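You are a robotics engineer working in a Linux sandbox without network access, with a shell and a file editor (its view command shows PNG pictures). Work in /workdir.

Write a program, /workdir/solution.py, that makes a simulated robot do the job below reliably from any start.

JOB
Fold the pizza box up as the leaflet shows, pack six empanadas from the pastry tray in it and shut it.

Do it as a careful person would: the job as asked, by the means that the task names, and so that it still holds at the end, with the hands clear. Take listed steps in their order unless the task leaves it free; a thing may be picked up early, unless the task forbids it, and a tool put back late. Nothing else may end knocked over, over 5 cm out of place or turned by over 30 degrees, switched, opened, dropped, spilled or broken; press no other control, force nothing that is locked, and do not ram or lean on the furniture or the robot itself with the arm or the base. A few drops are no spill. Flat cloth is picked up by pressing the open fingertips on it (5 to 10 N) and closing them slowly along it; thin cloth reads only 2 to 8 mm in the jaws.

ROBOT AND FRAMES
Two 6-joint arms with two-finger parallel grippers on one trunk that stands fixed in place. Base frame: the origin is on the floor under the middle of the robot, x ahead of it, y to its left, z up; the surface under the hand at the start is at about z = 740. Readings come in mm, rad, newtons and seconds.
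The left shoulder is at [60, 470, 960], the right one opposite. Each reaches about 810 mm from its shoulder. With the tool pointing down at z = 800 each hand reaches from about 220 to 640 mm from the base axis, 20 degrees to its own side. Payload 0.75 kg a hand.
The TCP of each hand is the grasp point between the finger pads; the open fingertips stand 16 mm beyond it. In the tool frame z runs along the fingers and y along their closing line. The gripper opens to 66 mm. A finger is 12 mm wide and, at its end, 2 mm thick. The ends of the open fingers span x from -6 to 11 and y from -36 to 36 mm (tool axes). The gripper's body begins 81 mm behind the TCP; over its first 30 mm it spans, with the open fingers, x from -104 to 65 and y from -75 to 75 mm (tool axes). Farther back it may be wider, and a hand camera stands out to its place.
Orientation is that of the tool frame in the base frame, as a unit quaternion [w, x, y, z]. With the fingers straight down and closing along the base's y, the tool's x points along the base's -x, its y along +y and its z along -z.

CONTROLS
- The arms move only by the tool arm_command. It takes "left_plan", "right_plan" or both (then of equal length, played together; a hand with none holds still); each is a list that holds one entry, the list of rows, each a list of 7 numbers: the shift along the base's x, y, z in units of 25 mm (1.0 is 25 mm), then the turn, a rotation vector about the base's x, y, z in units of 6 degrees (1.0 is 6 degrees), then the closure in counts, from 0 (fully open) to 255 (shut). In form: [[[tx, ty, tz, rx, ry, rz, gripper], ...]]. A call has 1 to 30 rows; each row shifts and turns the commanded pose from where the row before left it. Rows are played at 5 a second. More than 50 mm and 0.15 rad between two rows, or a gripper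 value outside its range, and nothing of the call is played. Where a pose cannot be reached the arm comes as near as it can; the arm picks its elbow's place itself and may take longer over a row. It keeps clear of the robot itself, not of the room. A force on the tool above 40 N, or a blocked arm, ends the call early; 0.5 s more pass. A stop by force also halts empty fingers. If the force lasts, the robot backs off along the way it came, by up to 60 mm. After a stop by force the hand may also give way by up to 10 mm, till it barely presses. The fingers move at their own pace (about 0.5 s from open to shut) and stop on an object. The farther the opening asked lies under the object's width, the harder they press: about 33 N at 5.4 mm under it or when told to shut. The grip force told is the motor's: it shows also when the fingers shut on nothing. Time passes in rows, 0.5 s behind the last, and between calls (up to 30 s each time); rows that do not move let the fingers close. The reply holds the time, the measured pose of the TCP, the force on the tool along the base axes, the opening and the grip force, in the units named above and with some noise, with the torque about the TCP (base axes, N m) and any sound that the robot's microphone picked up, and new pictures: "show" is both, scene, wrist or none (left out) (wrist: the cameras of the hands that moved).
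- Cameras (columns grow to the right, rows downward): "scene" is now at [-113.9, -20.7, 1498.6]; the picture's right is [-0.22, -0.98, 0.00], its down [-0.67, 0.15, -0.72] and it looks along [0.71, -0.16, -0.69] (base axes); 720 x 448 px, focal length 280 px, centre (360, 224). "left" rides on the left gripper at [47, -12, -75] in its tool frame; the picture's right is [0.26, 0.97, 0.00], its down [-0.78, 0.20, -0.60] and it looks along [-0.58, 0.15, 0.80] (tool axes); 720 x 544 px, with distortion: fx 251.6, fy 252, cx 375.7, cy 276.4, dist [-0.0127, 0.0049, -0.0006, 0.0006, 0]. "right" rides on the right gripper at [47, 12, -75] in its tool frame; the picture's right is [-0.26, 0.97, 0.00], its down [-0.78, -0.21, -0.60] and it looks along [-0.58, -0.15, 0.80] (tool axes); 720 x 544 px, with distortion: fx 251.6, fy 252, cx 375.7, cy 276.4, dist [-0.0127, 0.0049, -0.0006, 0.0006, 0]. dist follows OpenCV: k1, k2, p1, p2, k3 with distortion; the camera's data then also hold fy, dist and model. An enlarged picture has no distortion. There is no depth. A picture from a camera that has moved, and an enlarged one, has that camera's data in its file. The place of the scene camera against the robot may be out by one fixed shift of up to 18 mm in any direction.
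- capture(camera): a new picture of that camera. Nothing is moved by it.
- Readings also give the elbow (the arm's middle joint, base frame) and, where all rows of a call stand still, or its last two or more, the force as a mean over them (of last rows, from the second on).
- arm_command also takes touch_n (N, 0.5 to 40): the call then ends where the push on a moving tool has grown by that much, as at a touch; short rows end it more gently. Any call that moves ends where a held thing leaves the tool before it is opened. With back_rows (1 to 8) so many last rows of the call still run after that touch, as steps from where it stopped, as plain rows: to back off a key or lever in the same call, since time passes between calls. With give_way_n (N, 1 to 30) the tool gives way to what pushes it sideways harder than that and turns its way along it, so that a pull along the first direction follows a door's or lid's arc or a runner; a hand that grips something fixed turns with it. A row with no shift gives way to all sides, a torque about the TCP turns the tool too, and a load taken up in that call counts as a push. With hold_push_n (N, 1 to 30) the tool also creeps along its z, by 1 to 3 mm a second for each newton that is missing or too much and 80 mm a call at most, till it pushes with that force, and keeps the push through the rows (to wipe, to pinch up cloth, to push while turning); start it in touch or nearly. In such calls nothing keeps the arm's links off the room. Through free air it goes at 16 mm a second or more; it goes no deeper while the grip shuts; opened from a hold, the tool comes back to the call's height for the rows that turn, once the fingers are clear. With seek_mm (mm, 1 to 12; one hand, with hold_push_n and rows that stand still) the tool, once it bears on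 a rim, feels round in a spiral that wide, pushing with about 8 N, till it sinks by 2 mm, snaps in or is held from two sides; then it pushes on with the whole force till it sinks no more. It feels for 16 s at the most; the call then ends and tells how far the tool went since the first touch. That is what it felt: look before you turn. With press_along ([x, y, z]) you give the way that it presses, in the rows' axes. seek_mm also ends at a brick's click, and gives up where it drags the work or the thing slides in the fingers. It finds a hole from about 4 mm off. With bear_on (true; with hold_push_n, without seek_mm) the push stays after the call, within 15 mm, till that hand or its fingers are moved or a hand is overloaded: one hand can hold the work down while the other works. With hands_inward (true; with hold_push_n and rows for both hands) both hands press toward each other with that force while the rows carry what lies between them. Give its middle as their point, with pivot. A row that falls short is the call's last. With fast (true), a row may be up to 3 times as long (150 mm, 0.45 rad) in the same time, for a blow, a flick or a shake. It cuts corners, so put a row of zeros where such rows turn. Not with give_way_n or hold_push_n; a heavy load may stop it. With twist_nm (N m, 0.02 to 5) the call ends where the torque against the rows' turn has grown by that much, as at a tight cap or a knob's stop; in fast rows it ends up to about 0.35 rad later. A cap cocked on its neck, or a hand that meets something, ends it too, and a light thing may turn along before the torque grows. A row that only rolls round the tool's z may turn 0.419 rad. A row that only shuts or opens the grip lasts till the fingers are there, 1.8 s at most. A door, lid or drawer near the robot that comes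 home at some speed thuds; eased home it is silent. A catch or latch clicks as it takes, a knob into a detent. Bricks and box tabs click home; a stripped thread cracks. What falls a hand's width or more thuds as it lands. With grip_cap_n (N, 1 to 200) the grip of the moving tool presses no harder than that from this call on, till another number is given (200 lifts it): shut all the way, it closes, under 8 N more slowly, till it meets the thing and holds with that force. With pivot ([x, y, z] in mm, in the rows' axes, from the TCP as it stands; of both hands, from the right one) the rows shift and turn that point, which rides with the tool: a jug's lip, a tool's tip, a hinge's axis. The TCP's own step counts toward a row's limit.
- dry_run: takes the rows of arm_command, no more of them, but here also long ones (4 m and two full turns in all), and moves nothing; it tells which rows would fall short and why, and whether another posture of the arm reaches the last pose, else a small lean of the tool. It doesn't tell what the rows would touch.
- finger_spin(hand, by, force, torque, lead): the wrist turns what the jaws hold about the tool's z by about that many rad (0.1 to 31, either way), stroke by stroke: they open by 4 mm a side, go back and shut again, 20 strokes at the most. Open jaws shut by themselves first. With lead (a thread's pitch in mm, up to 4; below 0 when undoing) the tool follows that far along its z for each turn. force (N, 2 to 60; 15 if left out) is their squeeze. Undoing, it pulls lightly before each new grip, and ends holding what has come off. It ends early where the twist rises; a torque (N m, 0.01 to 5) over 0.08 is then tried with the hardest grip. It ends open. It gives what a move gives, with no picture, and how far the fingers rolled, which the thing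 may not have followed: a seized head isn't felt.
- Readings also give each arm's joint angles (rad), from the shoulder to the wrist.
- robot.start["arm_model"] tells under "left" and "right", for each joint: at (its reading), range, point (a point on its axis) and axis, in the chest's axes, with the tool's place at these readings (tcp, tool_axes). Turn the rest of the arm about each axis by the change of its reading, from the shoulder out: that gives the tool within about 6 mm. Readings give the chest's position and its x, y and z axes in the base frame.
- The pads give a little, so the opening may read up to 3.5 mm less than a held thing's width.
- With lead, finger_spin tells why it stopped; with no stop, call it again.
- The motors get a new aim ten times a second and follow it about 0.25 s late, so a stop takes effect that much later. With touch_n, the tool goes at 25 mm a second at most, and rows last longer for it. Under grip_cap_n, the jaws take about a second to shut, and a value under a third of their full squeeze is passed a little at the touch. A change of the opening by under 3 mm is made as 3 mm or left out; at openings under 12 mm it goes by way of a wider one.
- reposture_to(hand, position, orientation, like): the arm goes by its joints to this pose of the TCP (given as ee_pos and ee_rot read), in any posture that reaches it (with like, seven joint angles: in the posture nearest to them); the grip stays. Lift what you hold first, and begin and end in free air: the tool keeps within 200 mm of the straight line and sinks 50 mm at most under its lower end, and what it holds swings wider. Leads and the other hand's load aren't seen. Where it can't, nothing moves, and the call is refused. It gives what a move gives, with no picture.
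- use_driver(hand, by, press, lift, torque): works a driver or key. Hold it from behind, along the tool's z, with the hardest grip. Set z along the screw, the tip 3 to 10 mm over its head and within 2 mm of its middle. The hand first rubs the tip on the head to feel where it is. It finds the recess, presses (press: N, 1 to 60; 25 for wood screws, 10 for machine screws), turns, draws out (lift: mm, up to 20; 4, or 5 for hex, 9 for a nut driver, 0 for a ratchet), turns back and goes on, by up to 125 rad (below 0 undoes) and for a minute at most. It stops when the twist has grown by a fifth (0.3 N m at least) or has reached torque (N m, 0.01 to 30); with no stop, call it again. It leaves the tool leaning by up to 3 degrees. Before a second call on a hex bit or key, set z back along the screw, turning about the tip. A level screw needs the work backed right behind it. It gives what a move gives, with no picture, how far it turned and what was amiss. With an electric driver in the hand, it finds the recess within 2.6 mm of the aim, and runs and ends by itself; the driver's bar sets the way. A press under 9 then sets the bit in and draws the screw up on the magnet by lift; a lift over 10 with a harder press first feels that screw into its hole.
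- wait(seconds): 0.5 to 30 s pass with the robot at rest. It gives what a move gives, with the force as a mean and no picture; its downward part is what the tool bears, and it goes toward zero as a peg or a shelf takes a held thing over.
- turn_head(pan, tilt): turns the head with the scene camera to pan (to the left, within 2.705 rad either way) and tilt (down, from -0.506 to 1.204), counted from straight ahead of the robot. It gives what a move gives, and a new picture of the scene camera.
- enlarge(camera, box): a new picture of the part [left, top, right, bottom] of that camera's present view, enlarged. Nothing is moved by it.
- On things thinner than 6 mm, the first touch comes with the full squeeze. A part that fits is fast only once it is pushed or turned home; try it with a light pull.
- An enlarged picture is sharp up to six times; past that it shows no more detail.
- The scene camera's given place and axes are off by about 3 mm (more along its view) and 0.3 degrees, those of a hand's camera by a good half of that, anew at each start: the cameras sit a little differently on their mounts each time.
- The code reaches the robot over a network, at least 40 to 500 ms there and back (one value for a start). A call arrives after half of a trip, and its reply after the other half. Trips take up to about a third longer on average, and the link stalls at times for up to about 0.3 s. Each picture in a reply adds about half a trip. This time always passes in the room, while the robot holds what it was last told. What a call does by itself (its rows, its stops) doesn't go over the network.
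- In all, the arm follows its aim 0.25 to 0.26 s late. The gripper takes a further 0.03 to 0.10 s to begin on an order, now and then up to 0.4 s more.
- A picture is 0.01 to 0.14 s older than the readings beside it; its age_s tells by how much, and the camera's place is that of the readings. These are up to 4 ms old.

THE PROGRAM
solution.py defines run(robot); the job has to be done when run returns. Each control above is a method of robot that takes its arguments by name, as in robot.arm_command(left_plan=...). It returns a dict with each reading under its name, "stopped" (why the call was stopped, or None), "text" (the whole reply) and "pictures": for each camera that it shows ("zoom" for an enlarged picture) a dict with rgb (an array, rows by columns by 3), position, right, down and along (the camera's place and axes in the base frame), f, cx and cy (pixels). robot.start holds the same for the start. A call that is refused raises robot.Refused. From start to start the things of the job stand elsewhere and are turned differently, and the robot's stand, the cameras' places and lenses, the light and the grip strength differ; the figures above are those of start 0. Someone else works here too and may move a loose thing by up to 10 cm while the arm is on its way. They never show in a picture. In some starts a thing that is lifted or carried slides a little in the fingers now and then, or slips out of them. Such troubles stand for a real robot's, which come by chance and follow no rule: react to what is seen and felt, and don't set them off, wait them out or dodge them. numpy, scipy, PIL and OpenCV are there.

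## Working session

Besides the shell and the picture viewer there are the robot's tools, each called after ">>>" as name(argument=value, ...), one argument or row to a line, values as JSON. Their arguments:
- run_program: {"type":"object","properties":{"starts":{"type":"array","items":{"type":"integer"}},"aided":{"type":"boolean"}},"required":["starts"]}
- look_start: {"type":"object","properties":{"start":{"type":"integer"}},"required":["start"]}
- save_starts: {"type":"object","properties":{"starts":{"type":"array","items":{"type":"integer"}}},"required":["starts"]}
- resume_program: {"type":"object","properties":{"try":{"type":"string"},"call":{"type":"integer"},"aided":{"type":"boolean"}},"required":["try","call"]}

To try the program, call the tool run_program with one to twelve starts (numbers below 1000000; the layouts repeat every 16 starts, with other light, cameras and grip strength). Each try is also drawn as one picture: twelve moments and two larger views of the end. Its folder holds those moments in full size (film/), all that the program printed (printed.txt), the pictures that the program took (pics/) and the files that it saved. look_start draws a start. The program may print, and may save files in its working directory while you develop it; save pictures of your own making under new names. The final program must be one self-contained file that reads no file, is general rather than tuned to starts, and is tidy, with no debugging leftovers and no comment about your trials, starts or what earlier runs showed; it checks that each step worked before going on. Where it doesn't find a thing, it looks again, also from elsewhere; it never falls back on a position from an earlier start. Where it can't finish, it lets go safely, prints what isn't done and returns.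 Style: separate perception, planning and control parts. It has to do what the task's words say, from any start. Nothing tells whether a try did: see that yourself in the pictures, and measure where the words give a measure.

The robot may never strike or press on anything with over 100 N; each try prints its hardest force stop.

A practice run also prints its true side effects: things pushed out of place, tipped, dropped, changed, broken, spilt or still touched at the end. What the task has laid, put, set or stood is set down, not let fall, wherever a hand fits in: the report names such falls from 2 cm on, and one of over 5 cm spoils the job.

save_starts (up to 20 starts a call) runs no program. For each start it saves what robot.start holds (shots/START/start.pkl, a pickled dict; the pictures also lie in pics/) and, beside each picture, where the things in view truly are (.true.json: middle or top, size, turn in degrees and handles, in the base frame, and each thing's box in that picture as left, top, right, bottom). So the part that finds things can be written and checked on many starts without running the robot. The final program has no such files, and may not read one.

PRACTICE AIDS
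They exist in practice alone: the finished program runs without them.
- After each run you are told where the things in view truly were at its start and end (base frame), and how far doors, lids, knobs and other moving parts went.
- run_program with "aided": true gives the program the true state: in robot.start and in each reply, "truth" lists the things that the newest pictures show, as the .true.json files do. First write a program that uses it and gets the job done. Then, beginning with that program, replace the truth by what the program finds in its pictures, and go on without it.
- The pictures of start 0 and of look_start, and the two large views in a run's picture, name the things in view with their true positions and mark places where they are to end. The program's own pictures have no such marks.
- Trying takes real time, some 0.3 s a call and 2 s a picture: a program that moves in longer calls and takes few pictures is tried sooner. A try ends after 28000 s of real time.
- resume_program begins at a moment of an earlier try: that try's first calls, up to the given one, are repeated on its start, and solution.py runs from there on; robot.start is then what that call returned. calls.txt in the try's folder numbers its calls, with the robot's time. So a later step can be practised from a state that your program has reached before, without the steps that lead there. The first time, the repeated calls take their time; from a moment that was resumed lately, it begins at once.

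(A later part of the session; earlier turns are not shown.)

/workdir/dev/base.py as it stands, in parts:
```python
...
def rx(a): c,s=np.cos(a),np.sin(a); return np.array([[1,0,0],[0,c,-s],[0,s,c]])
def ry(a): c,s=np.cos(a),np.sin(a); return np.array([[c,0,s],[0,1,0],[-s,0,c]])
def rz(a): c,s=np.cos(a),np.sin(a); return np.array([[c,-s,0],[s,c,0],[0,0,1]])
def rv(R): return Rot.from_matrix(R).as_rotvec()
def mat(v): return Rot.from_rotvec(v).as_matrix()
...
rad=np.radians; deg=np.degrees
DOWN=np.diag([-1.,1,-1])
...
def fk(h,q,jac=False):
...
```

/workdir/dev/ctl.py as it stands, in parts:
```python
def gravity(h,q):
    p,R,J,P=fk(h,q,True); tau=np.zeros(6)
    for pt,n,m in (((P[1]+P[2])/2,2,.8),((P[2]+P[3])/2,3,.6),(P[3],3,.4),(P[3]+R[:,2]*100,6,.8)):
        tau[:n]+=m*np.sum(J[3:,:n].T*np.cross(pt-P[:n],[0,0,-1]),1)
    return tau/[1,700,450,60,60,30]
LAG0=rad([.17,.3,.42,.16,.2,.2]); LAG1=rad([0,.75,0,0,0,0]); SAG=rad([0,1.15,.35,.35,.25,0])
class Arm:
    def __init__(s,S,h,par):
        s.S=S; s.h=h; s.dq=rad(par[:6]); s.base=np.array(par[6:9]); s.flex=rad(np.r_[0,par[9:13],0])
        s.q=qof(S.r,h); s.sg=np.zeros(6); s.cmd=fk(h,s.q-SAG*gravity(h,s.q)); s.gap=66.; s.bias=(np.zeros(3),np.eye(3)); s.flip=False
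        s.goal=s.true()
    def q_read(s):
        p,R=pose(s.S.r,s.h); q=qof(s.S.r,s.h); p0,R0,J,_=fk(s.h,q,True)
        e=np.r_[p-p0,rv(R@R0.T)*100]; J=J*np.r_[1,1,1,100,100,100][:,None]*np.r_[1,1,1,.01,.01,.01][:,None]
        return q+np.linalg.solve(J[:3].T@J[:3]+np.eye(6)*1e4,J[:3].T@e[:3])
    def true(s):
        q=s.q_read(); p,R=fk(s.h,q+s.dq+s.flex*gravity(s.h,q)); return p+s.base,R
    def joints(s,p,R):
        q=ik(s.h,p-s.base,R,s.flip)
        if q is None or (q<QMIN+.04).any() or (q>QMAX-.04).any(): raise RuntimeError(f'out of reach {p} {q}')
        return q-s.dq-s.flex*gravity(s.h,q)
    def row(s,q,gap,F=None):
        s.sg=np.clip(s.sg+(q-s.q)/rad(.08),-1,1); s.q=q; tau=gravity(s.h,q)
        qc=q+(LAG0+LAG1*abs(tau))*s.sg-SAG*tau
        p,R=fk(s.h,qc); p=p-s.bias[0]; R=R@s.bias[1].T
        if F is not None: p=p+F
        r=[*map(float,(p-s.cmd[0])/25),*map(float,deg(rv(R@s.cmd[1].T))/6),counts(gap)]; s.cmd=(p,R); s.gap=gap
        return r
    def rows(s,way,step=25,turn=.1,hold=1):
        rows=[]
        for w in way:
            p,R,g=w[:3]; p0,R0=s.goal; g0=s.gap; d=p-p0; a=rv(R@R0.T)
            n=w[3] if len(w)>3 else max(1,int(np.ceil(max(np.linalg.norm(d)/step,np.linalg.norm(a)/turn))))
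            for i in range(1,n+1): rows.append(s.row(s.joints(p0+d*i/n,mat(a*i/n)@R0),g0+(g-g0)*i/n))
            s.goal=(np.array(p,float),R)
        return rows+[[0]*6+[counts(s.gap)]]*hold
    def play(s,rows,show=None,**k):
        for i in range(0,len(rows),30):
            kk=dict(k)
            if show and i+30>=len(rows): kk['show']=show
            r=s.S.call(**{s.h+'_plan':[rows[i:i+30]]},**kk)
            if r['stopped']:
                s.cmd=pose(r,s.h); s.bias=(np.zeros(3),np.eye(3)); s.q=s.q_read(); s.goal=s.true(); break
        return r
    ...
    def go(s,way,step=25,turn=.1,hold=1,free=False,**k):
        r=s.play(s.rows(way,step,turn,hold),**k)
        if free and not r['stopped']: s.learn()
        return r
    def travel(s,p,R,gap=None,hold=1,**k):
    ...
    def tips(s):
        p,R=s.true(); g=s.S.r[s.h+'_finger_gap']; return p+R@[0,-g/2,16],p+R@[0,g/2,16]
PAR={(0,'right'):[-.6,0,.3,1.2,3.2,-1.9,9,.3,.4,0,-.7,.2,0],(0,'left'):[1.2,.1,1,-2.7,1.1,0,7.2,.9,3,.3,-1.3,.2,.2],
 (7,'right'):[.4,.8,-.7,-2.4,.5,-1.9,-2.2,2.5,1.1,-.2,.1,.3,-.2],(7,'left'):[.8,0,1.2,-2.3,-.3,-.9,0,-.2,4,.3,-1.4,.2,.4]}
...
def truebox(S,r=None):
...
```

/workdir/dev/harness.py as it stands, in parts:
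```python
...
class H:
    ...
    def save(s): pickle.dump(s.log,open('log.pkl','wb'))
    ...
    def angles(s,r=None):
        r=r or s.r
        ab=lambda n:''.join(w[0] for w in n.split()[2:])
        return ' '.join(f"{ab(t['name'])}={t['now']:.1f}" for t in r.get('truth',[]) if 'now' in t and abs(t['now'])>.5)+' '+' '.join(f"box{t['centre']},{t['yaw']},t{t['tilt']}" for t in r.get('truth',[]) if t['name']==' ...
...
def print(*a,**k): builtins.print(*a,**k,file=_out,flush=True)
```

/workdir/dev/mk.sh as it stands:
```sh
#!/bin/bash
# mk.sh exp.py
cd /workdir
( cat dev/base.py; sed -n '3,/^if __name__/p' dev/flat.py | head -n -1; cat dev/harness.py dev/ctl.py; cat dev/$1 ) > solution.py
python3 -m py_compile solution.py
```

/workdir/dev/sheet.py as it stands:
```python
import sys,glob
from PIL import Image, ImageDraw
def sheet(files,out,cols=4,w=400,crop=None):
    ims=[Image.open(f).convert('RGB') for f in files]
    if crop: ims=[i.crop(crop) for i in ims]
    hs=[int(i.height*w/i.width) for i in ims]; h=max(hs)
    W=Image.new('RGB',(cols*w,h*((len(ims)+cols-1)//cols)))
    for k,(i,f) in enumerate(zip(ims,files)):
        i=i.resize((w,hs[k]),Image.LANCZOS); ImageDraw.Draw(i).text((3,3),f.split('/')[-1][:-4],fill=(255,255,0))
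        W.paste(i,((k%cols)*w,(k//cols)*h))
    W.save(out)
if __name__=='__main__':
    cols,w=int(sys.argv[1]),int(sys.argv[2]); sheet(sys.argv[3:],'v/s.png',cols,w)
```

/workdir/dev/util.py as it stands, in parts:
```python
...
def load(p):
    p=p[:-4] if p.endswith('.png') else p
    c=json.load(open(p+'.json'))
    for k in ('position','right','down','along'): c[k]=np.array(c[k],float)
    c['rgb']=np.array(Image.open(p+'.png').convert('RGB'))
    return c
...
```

```bash
cd /workdir; python3 - <<'E'
s=open('dev/ctl.py').read()
s=s.replace("""    def row(s,q,gap,F=None):
        s.sg=np.clip(s.sg+(q-s.q)/rad(.08),-1,1); s.q=q; tau=gravity(s.h,q)
        qc=q+(LAG0+LAG1*abs(tau))*s.sg-SAG*tau
        p,R=fk(s.h,qc); p=p-s.bias[0]; R=R@s.bias[1].T
        if F is not None: p=p+F
""","""    def row(s,q,gap,W=None):
        if W is not None: s.W=W
        p,R,J,_=fk(s.h,q,True); load=(J[:3].T@s.W[:3]/1000+J[3:].T@s.W[3:])/KP
        s.sg=np.clip(s.sg+(q+load-s.q-s.load)/rad(.08),-1,1); s.q=q; s.load=load; tau=gravity(s.h,q)
        qc=q+(LAG0+LAG1*abs(tau))*s.sg-SAG*tau+load
        p,R=fk(s.h,qc); p=p-s.bias[0]; R=R@s.bias[1].T
""")
s=s.replace("s.flip=False\n","s.flip=False; s.W=np.zeros(6); s.load=np.zeros(6)\n")
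s=s.replace("class Arm:","KP=np.array([180,205,230,70,120,30.])\nclass Arm:")
s=s.replace("""            p,R,g=w[:3]; p0,R0=s.goal; g0=s.gap; d=p-p0; a=rv(R@R0.T)
            n=w[3] if len(w)>3 else max(1,int(np.ceil(max(np.linalg.norm(d)/step,np.linalg.norm(a)/turn))))
            for i in range(1,n+1): rows.append(s.row(s.joints(p0+d*i/n,mat(a*i/n)@R0),g0+(g-g0)*i/n))
""","""            p,R,g=w[:3]; p0,R0=s.goal; g0=s.gap; d=p-p0; a=rv(R@R0.T); W0=s.W; W=w[3] if len(w)>3 else np.zeros(6)
            n=max(1,int(np.ceil(max(np.linalg.norm(d)/step,np.linalg.norm(a)/turn,np.linalg.norm((W-W0)[:3])/8))))
            for i in range(1,n+1): rows.append(s.row(s.joints(p0+d*i/n,mat(a*i/n)@R0),g0+(g-g0)*i/n,W0+(W-W0)*i/n))
""")
s=s.replace("s.q=s.q_read(); s.goal=s.true(); break","s.q=s.q_read(); s.goal=s.true(); s.W=np.zeros(6); s.load=np.zeros(6); break")
open('dev/ctl.py','w').write(s)
E
cat > dev/e10.py <<'E'
def run(robot):
    S=H(robot); h='right'; A=Arm(S,h,PAR[0,h])
    def attempt(side,Y,N,cap,r0,a=12.5,L=49.5,hinge=126.5):
        org,yaw=truebox(S); B=rz(rad(yaw))@(np.eye(3) if side<0 else rz(np.pi)); Y=Y*-side
        def tool(x,z,roll,gap,N=0,ask=None):
            R=B@ry(rad(roll))@rz(rad(90 if side<0 else -90))@DOWN; sA=-1 if side<0 else 1
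            d=R@[0,sA*gap/2,16]; F=np.array([0,0,-N*1.])
            return org+B@[x,Y,z]-d,R,gap if ask is None else ask,np.r_[F,np.cross(d,F)/1000]
        def rep(n):
            t=[B.T@(t-org) for t in A.tips()][::-side]
            print(n,'A',t[0][::2],'B',t[1][::2],'roll',deg(np.arctan2(t[1][2]-t[0][2],t[0][0]-t[1][0])).round(1),'gap',S.r['right_finger_gap'],S.r['right_finger_force'],'F',B.T@S.r['right_force'],'T',(B.T@S.r['right_ft_torque'])[1].round(2),S.angles().split('box')[0])
        x=-hinge+a; g=a+L; print('---',side,Y,N,cap,r0)
        A.travel(*tool(x,40,r0,g+3)[:3])
        A.go([tool(x,12,r0,g+3)],free=True); A.go([tool(x,8,r0,g+3)],free=True)
        A.go([tool(x,3.5,r0,g+3),tool(x,3.5,r0,g+3,N)],step=3,hold=2); rep('down')
        A.go([tool(x,3.5,r0,g,N,g-4)],hold=4,grip_cap_n=cap); rep('shut')
        for roll in (0,4,8,12,18,24,30):
            A.go([tool(x,3.5,roll,g,N,g-6)],turn=rad(2),hold=0); rep('roll')
        A.go([tool(x,3.5,30,g,N,66)],hold=2); A.go([tool(x+5,40,20,g,0,66)]); rep('open')
        A.travel(org+[-50,0,200],DOWN)
        return S.T['right side' if side<0 else 'left side']['now']
    A.travel(np.array([380,-300,950.]),DOWN)
    for side in (-1,1):
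        for N,cap,r0 in ((15,8,-2.8),(15,8,-3.6),(22,12,-3.2),(22,12,-2.2)):
            if attempt(side,-60,N,cap,r0)>4: break
    S.save()
E
bash dev/mk.sh e10.py
```

```text
(no output)
```

>>> run_program(
  starts=[0],
  aided=true,
)

```text
start 0: the program ran to its end; ended at 213 s after 129 calls; force stops 1, the hardest at 54 N; side effects: none; picture: runs/019_start0/film.png
truly, at the start (base frame, mm): pizza box middle [445.0, -273.0, 741.0], turned -159.0 degrees; empanada middle [450.0, 221.0, 758.0], turned -95.0 degrees; pizza box inside top [445.0, -274.0, 743.0], turned -159.0 degrees; empanada middle [360.0, 110.0, 758.0], turned -96.0 degrees; empanada middle [443.0, 105.0, 758.0], turned -90.0 degrees; empanada middle [367.0, 226.0, 758.0], turned -89.0 degrees; empanada middle [526.0, 100.0, 758.0], turned -97.0 degrees; empanada middle [533.0, 216.0, 758.0], turned -91.0 degrees; pastry tray middle [447.0, 163.0, 746.0], turned -93.0 degrees; pizza box right front ear middle [254.0, -200.0, 741.0], turned to 0.0 degrees (shut 90.0, open 0.0); pizza box inner wall middle [375.0, -95.0, 741.0], turned to 0.0 degrees (shut 90.0, open 0.0); pizza box wall top middle [385.0, -120.0, 741.0], turned to -0.0 degrees (shut 90.0, open 0.0); pizza box front wall middle [395.0, -146.0, 741.0], turned to -0.0 degrees (shut 90.0, open 0.0); pizza box right side middle [304.0, -328.0, 741.0], turned to 0.0 degrees (shut 90.0, open 0.0); pizza box left front ear middle [535.0, -90.0, 741.0], turned to 0.0 degrees (shut 90.0, open 0.0)
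truly, at the end (base frame, mm): pizza box middle [430.0, -275.0, 741.0], turned -158.0 degrees; empanada middle [450.0, 221.0, 758.0], turned -95.0 degrees; pizza box inside top [430.0, -276.0, 743.0], turned -158.0 degrees; empanada middle [360.0, 110.0, 758.0], turned -96.0 degrees; empanada middle [443.0, 105.0, 758.0], turned -90.0 degrees; empanada middle [367.0, 226.0, 758.0], turned -89.0 degrees; empanada middle [526.0, 100.0, 758.0], turned -97.0 degrees; empanada middle [533.0, 216.0, 758.0], turned -91.0 degrees; pizza box right side middle [290.0, -330.0, 749.0], turned to 18.1 degrees (shut 90.0, open 0.0); pizza box front wall middle [380.0, -148.0, 742.0], turned to 0.0 degrees (shut 90.0, open 0.0); pizza box wall top middle [369.0, -122.0, 742.0], turned to -0.0 degrees (shut 90.0, open 0.0); pizza box right front ear middle [240.0, -202.0, 749.0], turned to 0.0 degrees (shut 90.0, open 0.0); pastry tray middle [447.0, 163.0, 746.0], turned -93.0 degrees; pizza box back wall middle [480.0, -402.0, 742.0], turned to 0.0 degrees (shut 90.0, open 0.0); pizza box inner wall middle [359.0, -97.0, 742.0], turned to -0.0 degrees (shut 90.0, open 0.0); pizza box right back ear middle [340.0, -456.0, 749.0], turned to 0.1 degrees (shut 90.0, open 0.0)
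truly, parts that move: pizza box right front ear turns from 90 (shut) to 0 (open) degrees: 0 at the start, 0 to 0 on the way, 0 at the end; pizza box inner wall turns from 90 (shut) to 0 (open) degrees: 0 at the start, 0 to 0 on the way, -0 at the end; pizza box wall top turns from 90 (shut) to 0 (open) degrees: -0 at the start, -0 to -0 on the way, -0 at the end; pizza box front wall turns from 90 (shut) to 0 (open) degrees: -0 at the start, -0 to -0 on the way, 0 at the end; pizza box right side turns from 90 (shut) to 0 (open) degrees: 0 at the start, 0 to 43.8 on the way, 18.1 at the end; pizza box left front ear turns from 90 (shut) to 0 (open) degrees: 0 at the start, 0 to 0 on the way, 0 at the end; pizza box back wall turns from 90 (shut) to 0 (open) degrees: -0 at the start, -0 to -0 on the way, 0 at the end; pizza box right back ear turns from 90 (shut) to 0 (open) degrees: 0 at the start, 0 to 0.1 on the way, 0.1 at the end
```

```bash
cd /workdir; cat $(ls -d runs/* | tail -1)/out.txt
```

```text
--- -1 -60 15 8 -2.8
down A [-116.84    3.09] B [-182.69    0.44] roll -2.3 gap 65.9 0.1 F [-0.29  1.73 21.6 ] T -0.39  
shut A [-116.95    3.12] B [-177.91    0.94] roll -2.0 gap 61.0 8.9 F [-8.71 -0.02 29.2 ] T -0.5  
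roll A [-116.98    3.19] B [-177.77    3.97] roll 0.7 gap 60.8 9.0 F [-8.36  0.06 23.5 ] T -0.79 rs=3.8 
roll A [-116.87    3.47] B [-177.18    8.24] roll 4.5 gap 60.5 8.2 F [-7.48 -0.72 21.9 ] T -0.87 rs=8.6 
roll A [-116.46    3.74] B [-176.01   12.5 ] roll 8.4 gap 60.2 7.4 F [-6.87 -0.53 21.2 ] T -0.93 rs=13.6 
roll A [-116.51    3.63] B [-172.39   15.81] roll 12.3 gap 57.2 0.1 F [-5.45 -0.76 22.4 ] T -0.54  
roll A [-116.48    3.95] B [-170.62   21.77] roll 18.2 gap 57.0 0.1 F [-3.91  1.   19.1 ] T -0.49  
roll A [-116.29    4.15] B [-168.24   27.61] roll 24.3 gap 57.0 0.0 F [-3.27  0.96 18.7 ] T -0.51  
roll A [-116.19    4.27] B [-165.11   32.95] roll 30.4 gap 56.7 0.0 F [-3.78  1.59 18.9 ] T -0.43  
open A [-107.     39.97] B [-168.59   62.57] roll 20.1 gap 65.6 0.1 F [ 5.24  0.2  -2.4 ] T 0.11  
--- -1 -60 15 8 -3.6
down A [-117.42    3.53] B [-182.95    0.36] roll -2.8 gap 65.6 0.3 F [-0.92 -0.71 28.4 ] T 0.92  
shut A [-119.52    3.13] B [-178.56    0.49] roll -2.6 gap 59.1 0.1 F [-10.66  -0.35  29.  ] T -0.48  
roll A [-119.18    3.44] B [-176.98    4.19] roll 0.7 gap 57.8 5.7 F [-10.72  -2.15  24.4 ] T -0.76 rs=4.1 
roll A [-119.03    3.48] B [-176.36    7.98] roll 4.5 gap 57.5 4.7 F [-8.75 -2.06 23.2 ] T -0.81 rs=8.6 
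roll A [-118.78    3.7 ] B [-175.66   12.13] roll 8.4 gap 57.5 5.1 F [-9.81 -1.75 22.2 ] T -0.85 rs=12.3 
roll A [-118.63    3.75] B [-172.48   15.43] roll 12.2 gap 55.1 0.0 F [-4.91 -0.77 19.9 ] T -0.5  
roll A [-118.35    3.95] B [-170.68   21.21] roll 18.2 gap 55.1 0.1 F [-6.01 -1.09 18.7 ] T -0.46  
roll A [-118.21    4.07] B [-167.6    26.66] roll 24.6 gap 54.3 0.1 F [-6.03 -0.33 20.1 ] T -0.4  
roll A [-118.06    4.28] B [-164.9    31.74] roll 30.4 gap 54.3 0.0 F [-6.9  1.3 19. ] T -0.33  
open A [-104.87   39.12] B [-166.82   61.59] roll 19.9 gap 65.9 0.1 F [ 4.47  0.72 -1.6 ] T 0.13  
--- -1 -60 22 12 -3.2
down A [-116.38    3.59] B [-181.1     0.49] roll -2.7 gap 64.8 0.2 F [ 7.06 -0.64 24.  ] T 0.56  
shut A [-120.06    3.08] B [-179.42    0.75] roll -2.2 gap 59.4 4.8 F [-8.52 -0.07 31.7 ] T -0.78  
roll A [-119.94    3.08] B [-179.04    3.95] roll 0.8 gap 59.1 9.5 F [-9.93 -0.37 32.3 ] T -0.98 rs=4.2 
roll A [-119.79    3.17] B [-178.7     7.86] roll 4.6 gap 59.1 8.2 F [-8.9   0.08 30.5 ] T -0.99 rs=8.8 
roll A [-119.55    3.32] B [-177.48   12.18] roll 8.7 gap 58.6 7.2 F [-8.97 -0.11 29.4 ] T -1.06 rs=13.9 
roll A [-119.35    3.5 ] B [-176.23   16.27] roll 12.7 gap 58.3 5.5 F [-8.3   1.03 30.1 ] T -0.98 rs=18.8 
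roll A [-119.3     3.83] B [-171.62   21.13] roll 18.3 gap 55.1 0.1 F [-5.29 -0.06 26.3 ] T -0.62 rs=3.0 
roll A [-119.18    4.03] B [-169.38   26.75] roll 24.4 gap 55.1 0.0 F [-2.75  0.66 23.5 ] T -0.54 rs=3.0 
roll A [-118.86    4.22] B [-165.85   31.82] roll 30.4 gap 54.5 0.1 F [-3.72  0.4  24.5 ] T -0.47 rs=3.0 
STOP stopped in row 1 (right hand): the force on the tool passed its limit at 54 N (the readings are from after the stop); the commanded pose is now the measured one
open A [-102.05   43.56] B [-164.23   64.47] roll 18.6 gap 65.6 0.0 F [ 4.83  0.24 -1.9 ] T 0.15 rs=3.0 
--- -1 -60 22 12 -2.2
down A [-115.15    3.17] B [-181.      0.87] roll -2.0 gap 65.9 1.7 F [ 3.96 -1.67 23.  ] T -0.97 rs=3.0 
shut A [-116.18    3.22] B [-178.25    1.26] roll -1.8 gap 62.1 9.8 F [-7.47  0.15 28.  ] T -0.86 rs=3.3 
roll A [-116.3     3.19] B [-178.39    3.78] roll 0.5 gap 62.1 9.7 F [-8.13  0.09 27.3 ] T -0.91 rs=6.2 
roll A [-115.69    3.47] B [-177.31    8.11] roll 4.3 gap 61.8 9.6 F [-5.44 -0.43 29.9 ] T -0.82 rs=11.3 
roll A [-115.53    3.39] B [-176.45   12.51] roll 8.5 gap 61.6 9.8 F [-6.68 -1.66 29.1 ] T -0.79 rs=16.7 
roll A [-115.74    3.62] B [-175.35   16.58] roll 12.3 gap 61.0 10.0 F [-5.18 -0.32 24.2 ] T -0.99 rs=21.5 
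roll A [-115.5    3.8] B [-172.61   22.82] roll 18.4 gap 60.2 9.5 F [-5.84 -1.99 26.6 ] T -0.83 rs=29.5 
roll A [-116.08    3.89] B [-169.57   27.82] roll 24.1 gap 58.6 8.6 F [-6.68 -0.59 26.1 ] T -0.74 rs=36.4 
roll A [-115.69    4.13] B [-165.76   33.01] roll 30.0 gap 57.8 5.1 F [-5.75 -0.41 25.9 ] T -0.75 rs=43.8 
open A [-104.13   39.15] B [-166.13   61.48] roll 19.8 gap 65.9 0.1 F [ 3.83 -0.11 -2.3 ] T 0.15 rs=18.1 
--- 1 60 15 8 -2.8
down A [-114.92    4.29] B [-179.96    1.47] roll -2.5 gap 65.1 0.0 F [ 0.42  1.34 22.4 ] T 0.56  
shut A [-116.     5.1] B [-177.25    2.69] roll -2.3 gap 61.3 9.2 F [-12.08   0.99   6.8 ] T -0.36  
roll A [-115.97    5.04] B [-176.47    5.36] roll 0.3 gap 60.5 6.8 F [-10.78   1.02   8.1 ] T -0.53 ls=3.6 
roll A [-115.43    5.22] B [-175.48    9.55] roll 4.1 gap 60.2 6.2 F [-10.67   1.84   8.1 ] T -0.59 ls=8.3 
roll A [-115.07    4.92] B [-172.79   13.17] roll 8.1 gap 58.3 0.0 F [-7.29  1.69  9.2 ] T -0.41  
roll A [-116.15    4.97] B [-170.09   16.24] roll 11.8 gap 55.1 0.0 F [-4.39  1.41 10.4 ] T -0.48  
roll A [-115.83    5.18] B [-168.04   21.81] roll 17.7 gap 54.8 0.0 F [-6.93  1.23  9.2 ] T -0.41  
roll A [-115.5     5.47] B [-165.43   27.33] roll 23.7 gap 54.5 0.0 F [-5.33  0.38  9.9 ] T -0.39  
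roll A [-115.23    5.52] B [-162.69   32.32] roll 29.4 gap 54.5 0.0 F [-3.51  0.63  9.9 ] T -0.35  
open A [-114.87   46.55] B [-176.05   70.22] roll 21.1 gap 65.6 0.0 F [ 0.54  0.54 -2.1 ] T 0.18  
--- 1 60 15 8 -3.6
down A [-115.24    4.96] B [-179.14    1.42] roll -3.2 gap 64.0 0.0 F [ 4.63  1.05 28.3 ] T 0.65  
shut A [-119.24    4.93] B [-177.79    2.38] roll -2.5 gap 58.6 1.3 F [-4.59  0.66  7.3 ] T 0.25  
roll A [-117.49    4.97] B [-174.19    5.49] roll 0.5 gap 56.7 3.9 F [-12.03   1.17   8.3 ] T -0.48 ls=3.5 
roll A [-116.03    5.07] B [-172.27    9.27] roll 4.3 gap 56.4 3.6 F [-11.29  -0.21   8.9 ] T -0.52 ls=7.4 
roll A [-115.78    4.83] B [-170.36   12.33] roll 7.8 gap 55.1 0.1 F [-7.63  0.58  9.4 ] T -0.44  
roll A [-115.48    5.24] B [-169.42   16.51] roll 11.8 gap 55.1 0.0 F [-6.72  0.97  9.4 ] T -0.39  
roll A [-115.03    5.04] B [-167.25   21.64] roll 17.6 gap 54.8 0.0 F [-6.15  1.07 10.4 ] T -0.4  
roll A [-114.77    5.19] B [-164.93   27.26] roll 23.8 gap 54.8 0.1 F [-6.35 -0.25 10.3 ] T -0.39  
roll A [-114.54    5.53] B [-161.88   32.53] roll 29.7 gap 54.5 0.0 F [-5.4   1.84 10.2 ] T -0.31  
open A [-108.39   42.56] B [-170.03   65.87] roll 20.7 gap 65.9 0.1 F [ 1.36 -0.11 -2.8 ] T 0.18  
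--- 1 60 22 12 -3.2
down A [-116.44    3.93] B [-181.47    1.05] roll -2.5 gap 65.1 0.0 F [ 6.82  0.56 31.4 ] T 1.11  
shut A [-118.28    4.68] B [-177.32    2.06] roll -2.5 gap 59.1 2.5 F [-6.4   0.99 15.  ] T -0.29  
roll A [-118.03    4.8 ] B [-176.32    5.51] roll 0.7 gap 58.3 7.4 F [-11.91   0.98  14.3 ] T -0.62 ls=4.1 
roll A [-117.77    4.73] B [-175.7    9.2] roll 4.4 gap 58.1 7.6 F [-11.97   0.57  13.5 ] T -0.67 ls=8.7 
roll A [-117.46    4.84] B [-174.95   13.26] roll 8.3 gap 58.1 6.7 F [-10.23   2.45  15.2 ] T -0.77 ls=13.1 
roll A [-117.21    4.71] B [-171.09   16.25] roll 12.1 gap 55.1 0.0 F [-9.28  1.09 14.7 ] T -0.47  
roll A [-116.8     5.02] B [-168.94   21.91] roll 18.0 gap 54.8 0.0 F [-8.53  1.33 15.2 ] T -0.47  
roll A [-116.54    5.04] B [-166.39   27.07] roll 23.8 gap 54.5 0.1 F [-6.99  1.67 14.7 ] T -0.41  
roll A [-116.1     4.96] B [-163.15   32.07] roll 29.9 gap 54.3 0.1 F [-9.89  0.91 13.6 ] T -0.24  
   !! right hand out of reach, approached as far as the arm can: row 1 (row 1: the arm can't take that pose from this posture; short by 0.0 mm and 0.07 rad)
open A [-114.74   40.42] B [-174.56   68.07] roll 24.8 gap 65.9 0.0 F [ 1.13 -0.68 -3.1 ] T 0.15  
--- 1 60 22 12 -2.2
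down A [-113.45    3.77] B [-179.31    1.4 ] roll -2.1 gap 65.9 0.0 F [-8.05  1.14 32.7 ] T -1.35  
shut A [-113.25    4.52] B [-176.43    2.7 ] roll -1.7 gap 63.2 10.1 F [-8.64  1.27 15.5 ] T -0.71 ls=1.0 
roll A [-113.      4.51] B [-175.9     4.75] roll 0.2 gap 62.9 10.2 F [-9.66  0.59 14.3 ] T -0.73 ls=3.5 
roll A [-112.75    4.62] B [-175.16    9.38] roll 4.4 gap 62.6 9.3 F [-8.38  0.84 12.7 ] T -0.6 ls=8.9 
roll A [-112.54    4.68] B [-174.31   13.48] roll 8.1 gap 62.4 9.8 F [-5.55  0.37 11.9 ] T -0.56 ls=13.5 
roll A [-112.69    4.76] B [-167.77   15.91] roll 11.4 gap 56.2 0.1 F [-2.92  0.51 14.9 ] T -0.68  
roll A [-113.      4.86] B [-166.39   21.41] roll 17.2 gap 55.9 0.1 F [-3.96  0.06 16.2 ] T -0.61  
roll A [-112.62    4.89] B [-163.71   26.83] roll 23.2 gap 55.6 0.0 F [-4.52  1.36 15.1 ] T -0.5  
roll A [-112.3     4.96] B [-160.4    31.83] roll 29.2 gap 55.1 0.1 F [-5.83 -0.06 14.6 ] T -0.4  
   !! right hand out of reach, approached as far as the arm can: row 1 (row 1: the arm can't take that pose from this posture; short by 0.0 mm and 0.052 rad)
open A [-113.56   43.8 ] B [-173.79   70.52] roll 23.9 gap 65.9 0.0 F [ 0.87  1.38 -2.5 ] T 0.1  
```

```bash
cd /workdir; python3 - <<'E'
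s=open('dev/ctl.py').read()
s=s.replace("qc=q+(LAG0+LAG1*abs(tau))*s.sg-SAG*tau+load","qc=q+(LAG0+LAG1*abs(tau-load*KP/7.3))*s.sg-SAG*tau+load")
open('dev/ctl.py','w').write(s)
E
cat > dev/e11.py <<'E'
def run(robot):
    S=H(robot); h='right'; A=Arm(S,h,PAR[0,h])
    def attempt(name,P,ang,L,N,cap,r0,pitches,sA=-1,g=61):
        org,yaw=truebox(S); org=org+rz(rad(yaw))@[*P,0]; B=rz(rad(yaw+ang))   # hinge at origin, flap toward -x
        def tool(x,z,roll,pitch,gap,N=0,ask=None):
            R=B@ry(rad(roll))@rx(rad(pitch))@rz(rad(-90*sA))@DOWN
            d=R@[0,sA*gap/2,16]; F=np.array([0,0,-N*1.])
            return org+B@[x,0,z+6*abs(np.sin(rad(pitch)))]-d,R,gap if ask is None else ask,np.r_[F,np.cross(d,F)/1000]
        def rep(n):
            t=[B.T@(t-org) for t in A.tips()][::-sA]; a=[t['now'] for t in S.r['truth'] if t['name']=='pizza box '+name]
            print(n,'A',t[0].round(1),'B',t[1].round(1),'roll',deg(np.arctan2(t[1][2]-t[0][2],t[0][0]-t[1][0])).round(1),'g',S.r['right_finger_gap'],S.r['right_finger_force'],'F',(B.T@S.r['right_force']).round(),'T',(B.T@S.r['right_ft_torque'])[1].round(2),a)
            return a[0]
        x=g-L; print('---',name,N,cap,r0,pitches); p0=pitches[0]
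        A.travel(*tool(x,40,r0,p0,g+3)[:3])
        A.go([tool(x,12,r0,p0,g+3)],free=True); A.go([tool(x,8,r0,p0,g+3)],free=True)
        A.go([tool(x,3.5,r0,p0,g+3),tool(x,3.5,r0,p0,g+3,N)],step=3,hold=2); rep('down')
        A.go([tool(x,3.5,r0,p0,g,N,g-4)],hold=4,grip_cap_n=cap); rep('shut')
        A.go([tool(x,3.5,2,p0,g,N,g-7)],turn=rad(2),hold=0); rep('roll')
        for p in pitches[1:]:
            A.go([tool(x,3.5,2,p,g,N,g-7)],turn=rad(3),hold=0); rep('pitch')
        for roll in (8,11,14,18,24):
            A.go([tool(x,3.5,roll,pitches[-1],g,N,g-7)],turn=rad(2),hold=0)
            if rep('roll')<roll: break
        A.go([tool(x,3.5,roll,pitches[-1],g,0,g-7),tool(x,10,roll,pitches[-1],g,0,66),tool(x,50,10,0,g,0,66)],grip_cap_n=200); a=rep('open')
        A.travel(org+[-50,50,200] if org[0]>450 else org+[0,0,200],DOWN)
        return a
    A.travel(np.array([380,-300,950.]),DOWN)
    for name,P,ang,L,sA,tries in (('right side',(-126.5,-60),0,49.5,-1,((28,18,-2.3,[0]),(20,10,-2.3,[0,15]),(20,10,-2.3,[-15,15]))),
              ('left side',(126.5,-20),180,49.5,1,((20,10,-2.3,[0,15]),(20,10,-2.3,[-15,15]),(28,18,-2.3,[0]))),
              ('right lid wing',(-122,-270),0,40.3,-1,((20,10,-2.3,[-15,15]),(20,10,-2.3,[0,15])))):
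        for t in tries:
            if attempt(name,P,ang,L,*t,sA=sA)>1.5: break
    S.save()
E
bash dev/mk.sh e11.py
```

```text
(no output)
```

>>> run_program(
  starts=[0],
  aided=true,
)

```text
start 0: the program ran to its end; ended at 143 s after 73 calls; force stops 0; side effects: none; picture: runs/020_start0/film.png
truly, at the start (base frame, mm): pizza box middle [445.0, -273.0, 741.0], turned -159.0 degrees; empanada middle [450.0, 221.0, 758.0], turned -95.0 degrees; pizza box inside top [445.0, -274.0, 743.0], turned -159.0 degrees; empanada middle [360.0, 110.0, 758.0], turned -96.0 degrees; empanada middle [443.0, 105.0, 758.0], turned -90.0 degrees; empanada middle [367.0, 226.0, 758.0], turned -89.0 degrees; empanada middle [526.0, 100.0, 758.0], turned -97.0 degrees; empanada middle [533.0, 216.0, 758.0], turned -91.0 degrees; pastry tray middle [447.0, 163.0, 746.0], turned -93.0 degrees; pizza box right front ear middle [254.0, -200.0, 741.0], turned to 0.0 degrees (shut 90.0, open 0.0); pizza box inner wall middle [375.0, -95.0, 741.0], turned to 0.0 degrees (shut 90.0, open 0.0); pizza box wall top middle [385.0, -120.0, 741.0], turned to -0.0 degrees (shut 90.0, open 0.0); pizza box front wall middle [395.0, -146.0, 741.0], turned to -0.0 degrees (shut 90.0, open 0.0); pizza box right side middle [304.0, -328.0, 741.0], turned to 0.0 degrees (shut 90.0, open 0.0); pizza box left front ear middle [535.0, -90.0, 741.0], turned to 0.0 degrees (shut 90.0, open 0.0)
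truly, at the end (base frame, mm): pizza box middle [452.0, -265.0, 742.0], turned -158.0 degrees; empanada middle [450.0, 221.0, 758.0], turned -95.0 degrees; pizza box inside top [453.0, -267.0, 743.0], turned -158.0 degrees; empanada middle [360.0, 110.0, 758.0], turned -96.0 degrees; empanada middle [443.0, 105.0, 758.0], turned -90.0 degrees; empanada middle [367.0, 226.0, 758.0], turned -89.0 degrees; empanada middle [526.0, 100.0, 758.0], turned -97.0 degrees; empanada middle [533.0, 216.0, 758.0], turned -91.0 degrees; pizza box right lid wing middle [425.0, -569.0, 742.0], turned to 0.1 degrees (shut 90.0, open 0.0); pizza box lid middle [554.0, -512.0, 741.0], turned to 0.0 degrees (shut 90.0, open 0.0); pizza box right back ear middle [365.0, -448.0, 743.0], turned to 0.0 degrees (shut 90.0, open 0.0); pastry tray middle [447.0, 163.0, 746.0], turned -93.0 degrees; pizza box lid flap middle [602.0, -629.0, 742.0], turned to 0.0 degrees (shut 90.0, open 0.0); pizza box back wall middle [504.0, -391.0, 742.0], turned to -0.0 degrees (shut 90.0, open 0.0); pizza box left lid wing middle [686.0, -461.0, 742.0], turned to 0.0 degrees (shut 90.0, open 0.0); pizza box right side middle [313.0, -323.0, 743.0], turned to 4.6 degrees (shut 90.0, open 0.0)
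truly, parts that move: pizza box right front ear turns from 90 (shut) to 0 (open) degrees: 0 at the start, 0 to 0 on the way, 0 at the end; pizza box inner wall turns from 90 (shut) to 0 (open) degrees: 0 at the start, 0 to 0 on the way, -0 at the end; pizza box wall top turns from 90 (shut) to 0 (open) degrees: -0 at the start, -0 to -0 on the way, -0 at the end; pizza box front wall turns from 90 (shut) to 0 (open) degrees: -0 at the start, -0 to -0 on the way, 0 at the end; pizza box right side turns from 90 (shut) to 0 (open) degrees: 0 at the start, 0 to 20.5 on the way, 4.6 at the end; pizza box left front ear turns from 90 (shut) to 0 (open) degrees: 0 at the start, 0 to 0 on the way, 0 at the end; pizza box back wall turns from 90 (shut) to 0 (open) degrees: -0 at the start, -0.1 to -0 on the way, -0 at the end; pizza box right back ear turns from 90 (shut) to 0 (open) degrees: 0 at the start, 0 to 0 on the way, 0 at the end
```

```bash
cd /workdir; d=$(ls -d runs/* | tail -1); cat $d/out.txt; tail -3 $d/printed.txt
```

```text
--- right side 28 18 -2.3 [0]
down A [10.6 -0.3  3. ] B [-55.2  -0.8   0.7] roll -2.0 g 65.9 0.1 F [ 5.  0. 24.] T -1.07 [0.0]
shut A [ 9.2 -0.4  2.9] B [-52.6  -1.    0.9] roll -1.9 g 61.8 16.4 F [-3. -1. 32.] T -0.95 [0.2]
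roll A [ 9.4 -0.2  3.3] B [-52.2  -0.8   5.7] roll 2.3 g 61.6 16.3 F [-5. -2. 30.] T -1.06 [5.7]
roll A [9.5 0.  3.3] B [-50.8  -0.6  12.1] roll 8.3 g 61.0 16.4 F [-5. -2. 29.] T -1.13 [13.4]
roll A [ 9.6 -0.1  3.3] B [-50.1  -0.5  15.1] roll 11.2 g 60.8 15.4 F [-5. -1. 29.] T -1.11 [17.1]
roll A [ 9.6 -0.1  3.5] B [-49.   -0.6  18.3] roll 14.2 g 60.5 15.1 F [-4.  0. 28.] T -1.07 [20.5]
roll A [ 7.8 -0.   3.6] B [-44.   -0.4  20.6] roll 18.2 g 54.5 0.1 F [-1.  1. 25.] T -0.68 [4.5]
open A [13.9  0.6 49.5] B [-50.7  -0.   60.9] roll 10.0 g 65.6 0.0 F [ 5. -0. -3.] T 0.12 [4.5]
--- left side 20 10 -2.3 [0, 15]
down A [11.4 -0.   4. ] B [-53.8  -0.    1.8] roll -1.9 g 65.3 0.0 F [-10.  -0.  22.] T -0.96 [0.0]
shut A [11.6 -0.3  4.3] B [-50.2  -0.3   2.1] roll -2.0 g 61.8 8.7 F [-10.  -2.  18.] T -0.77 [0.4]
roll A [12.  -0.1  4.3] B [-49.8  -0.1   6.4] roll 2.0 g 61.8 9.0 F [-7. -1. 18.] T -0.92 [5.5]
pitch A [12.  -0.3  4.5] B [-49.5  -0.3   6.7] roll 2.1 g 61.6 8.9 F [ 6.  1. 16.] T -0.52 [5.3]
roll A [12.7 -0.2  4.5] B [-48.   -0.2  13.2] roll 8.1 g 61.3 9.6 F [-7. -2. 19.] T -0.99 [12.7]
roll A [12.4  0.   4.4] B [-41.5   0.2  14.3] roll 10.4 g 54.8 0.0 F [ 0. -1. 19.] T -0.7 [0.0]
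open A [ 9.1  2.5 54.6] B [-55.6   3.1  66.9] roll 10.8 g 65.9 0.1 F [-0. -0. -3.] T 0.08 [0.0]
--- left side 20 10 -2.3 [-15, 15]
down A [11.5  1.5  6.3] B [-54.    1.1   4.1] roll -1.9 g 65.6 0.1 F [-9. -1. 22.] T -0.9 [0.0]
shut A [10.8  1.4  6.6] B [-52.1   1.    4.3] roll -2.1 g 62.9 8.1 F [-2. -2. 16.] T -0.22 [-0.0]
roll A [11.4  1.4  6.6] B [-51.2   1.    8.7] roll 2.0 g 62.6 9.8 F [-10.   0.  18.] T -0.85 [5.4]
pitch A [10.8  0.5  4.4] B [-43.2   0.2   5.4] roll 1.0 g 54.0 2.9 F [ 5.  0. 19.] T -0.67 [0.4]
roll A [11.1  0.7  4.5] B [-41.7   0.1  10.8] roll 6.8 g 53.2 0.0 F [-3.  0. 19.] T -0.79 [0.4]
open A [ 9.1 -0.2 54.5] B [-55.6  -0.4  66.7] roll 10.7 g 65.9 0.1 F [-9.  1. -1.] T -0.14 [0.4]
--- left side 28 18 -2.3 [0]
down A [11.3  0.6  4.1] B [-53.8   0.7   1.8] roll -2.0 g 65.1 0.0 F [-1.  1. 25.] T -0.73 [0.0]
shut A [11.5  0.7  4.1] B [-50.1   0.8   1.7] roll -2.3 g 61.6 16.6 F [-11.   0.  22.] T -0.89 [0.1]
roll A [11.8  0.8  4.5] B [-49.5   0.9   6.6] roll 2.0 g 61.3 15.6 F [-11.  -1.  23.] T -0.99 [5.7]
roll A [12.4  0.8  4.4] B [-48.1   0.9  12.7] roll 7.8 g 61.0 15.7 F [-9.  2. 23.] T -1.05 [13.1]
roll A [12.4  0.9  4.5] B [-47.   1.  16.] roll 11.0 g 60.5 16.1 F [-6.  1. 24.] T -1.14 [17.1]
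roll A [12.6  0.6  4.7] B [-45.9   0.8  19. ] roll 13.8 g 60.2 15.8 F [-10.   1.  23.] T -1.04 [20.4]
roll A [12.5  0.8  4.4] B [-44.4   1.   22.4] roll 17.6 g 59.7 16.1 F [-9.  1. 22.] T -0.98 [25.1]
roll A [11.4  1.1  4.7] B [-38.    1.1  25.8] roll 23.1 g 53.7 0.0 F [-5.  1. 24.] T -0.67 [7.6]
open A [ 8.8 -0.5 54.2] B [-55.9  -0.7  66.5] roll 10.7 g 65.9 0.0 F [ 7. -0. -0.] T 0.11 [7.6]
--- right lid wing 20 10 -2.3 [-15, 15]
down A [20.1  0.3  4.1] B [-45.7   0.3   1.7] roll -2.1 g 65.9 0.0 F [ 4. -3. 18.] T -0.45 [0.0]
shut A [19.6  0.6  4. ] B [-44.4   0.7   2.1] roll -1.7 g 64.0 8.7 F [-6.  1. 22.] T -0.76 [0.7]
roll A [19.7  1.1  4.2] B [-43.9   1.2   6.6] roll 2.2 g 63.7 8.0 F [-4. -2. 18.] T -0.87 [6.9]
pitch A [19.5  0.6  6.2] B [-34.7   0.3   7.7] roll 1.5 g 54.3 1.0 F [-1.  0. 17.] T -0.55 [0.8]
roll A [20.1  0.7  6.4] B [-33.8   0.5  13.4] roll 7.4 g 54.3 0.6 F [-2.  1. 18.] T -0.57 [0.8]
open A [25.6  0.7 51.2] B [-39.4   0.3  62.2] roll 9.6 g 65.9 0.2 F [ 5. -2. -2.] T 0.11 [0.8]
--- right lid wing 20 10 -2.3 [0, 15]
down A [20.7 -0.9  3.8] B [-45.1  -0.9   1.1] roll -2.3 g 65.9 0.2 F [ 5. -6. 21.] T -0.66 [0.8]
shut A [19.7 -0.3  3.9] B [-43.1  -0.3   1.6] roll -2.0 g 62.9 9.8 F [-4.  1. 19.] T -0.76 [1.4]
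roll A [20.  -0.4  4. ] B [-42.6  -0.4   6.2] roll 2.0 g 62.6 8.1 F [-4.  1. 18.] T -0.89 [7.6]
pitch A [20.2 -0.9  6.3] B [-42.4  -0.8   8.3] roll 1.8 g 62.6 9.0 F [-5.  0. 18.] T -0.7 [6.6]
roll A [19.3 -0.4  6.5] B [-34.5  -0.3  13.6] roll 7.6 g 54.3 0.1 F [-1.  1. 16.] T -0.58 [0.1]
open A [25.2  0.9 51.5] B [-39.7   1.1  62.7] roll 9.8 g 65.9 0.0 F [ 4. -3. -2.] T 0.12 [0.1]
```

```bash
cd /workdir; python3 - <<'E'
import json,glob,numpy as np
for s in range(16):
    T={}
    E=[]
    for f in glob.glob(f'shots/{s}/pics/*.true.json'):
        t=json.load(open(f)); t=t if isinstance(t,list) else t.get('things',t)
        for x in t:
            if x['name']=='empanada': E.append(tuple(x['centre'][:2]))
            T[x['name']]=x
    b=T['pizza box']; tr=T['pastry tray']; l=T.get('pizza box leaflet'); E=np.array(sorted(set(E)))
    rr=np.sort(np.hypot(E[:,0]-60,E[:,1]+470)).round(); rl=np.hypot(E[:,0]-60,E[:,1]-470).max().round()
    print(s,'box',b['centre'][:2],(b['yaw']+360)%360-180,'tray',tr['centre'][:2],tr['yaw'],'rR',rr,'rLmax',rl,'leaf',l and (l['centre'],l['size'],l['yaw']))
E
python3 dev/sheet.py 4 400 $(for s in $(seq 0 15); do ls shots/$s/pics/*scene.png; done)
```

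```text
0 box [445.0, -273.0] 21.0 tray [447.0, 163.0] -93.0 rR [653. 691. 736. 761. 793. 833.] rLmax 595.0 leaf None
1 box [456.0, -303.0] 0.0 tray [435.0, 113.0] 4.0 rR [591. 660. 667. 729. 732. 794.] rLmax 619.0 leaf None
2 box [302.0, -255.0] 4.0 tray [391.0, 164.0] 79.0 rR [640. 660. 690. 754. 771. 796.] rLmax 552.0 leaf None
3 box [447.0, -328.0] 2.0 tray [437.0, 115.0] -78.0 rR [596. 655. 686. 719. 738. 796.] rLmax 613.0 leaf None
4 box [473.0, -325.0] 11.0 tray [495.0, 110.0] -95.0 rR [633. 676. 725. 738. 775. 818.] rLmax 665.0 leaf None
5 box [397.0, -354.0] 0.0 tray [450.0, 42.0] -92.0 rR [549. 597. 651. 653. 691. 740.] rLmax 678.0 leaf None
6 box [403.0, -372.0] 2.0 tray [333.0, 46.0] -95.0 rR [502. 531. 571. 614. 638. 671.] rLmax 601.0 leaf None
7 box [409.0, -211.0] -8.0 tray [396.0, 198.0] -88.0 rR [658. 697. 744. 765. 799. 839.] rLmax 533.0 leaf None
8 box [361.0, -353.0] 2.0 tray [389.0, 41.0] -87.0 rR [513. 562. 614. 617. 654. 703.] rLmax 637.0 leaf None
9 box [373.0, -314.0] -8.0 tray [328.0, 92.0] -93.0 rR [541. 569. 609. 653. 677. 710.] rLmax 561.0 leaf None
10 box [466.0, -323.0] 17.0 tray [405.0, 110.0] 174.0 rR [576. 630. 653. 702. 732. 775.] rLmax 597.0 leaf NoneTraceback (most recent call last):
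  File "<stdin>", line 10, in <module>
KeyError: 'pastry tray'
```

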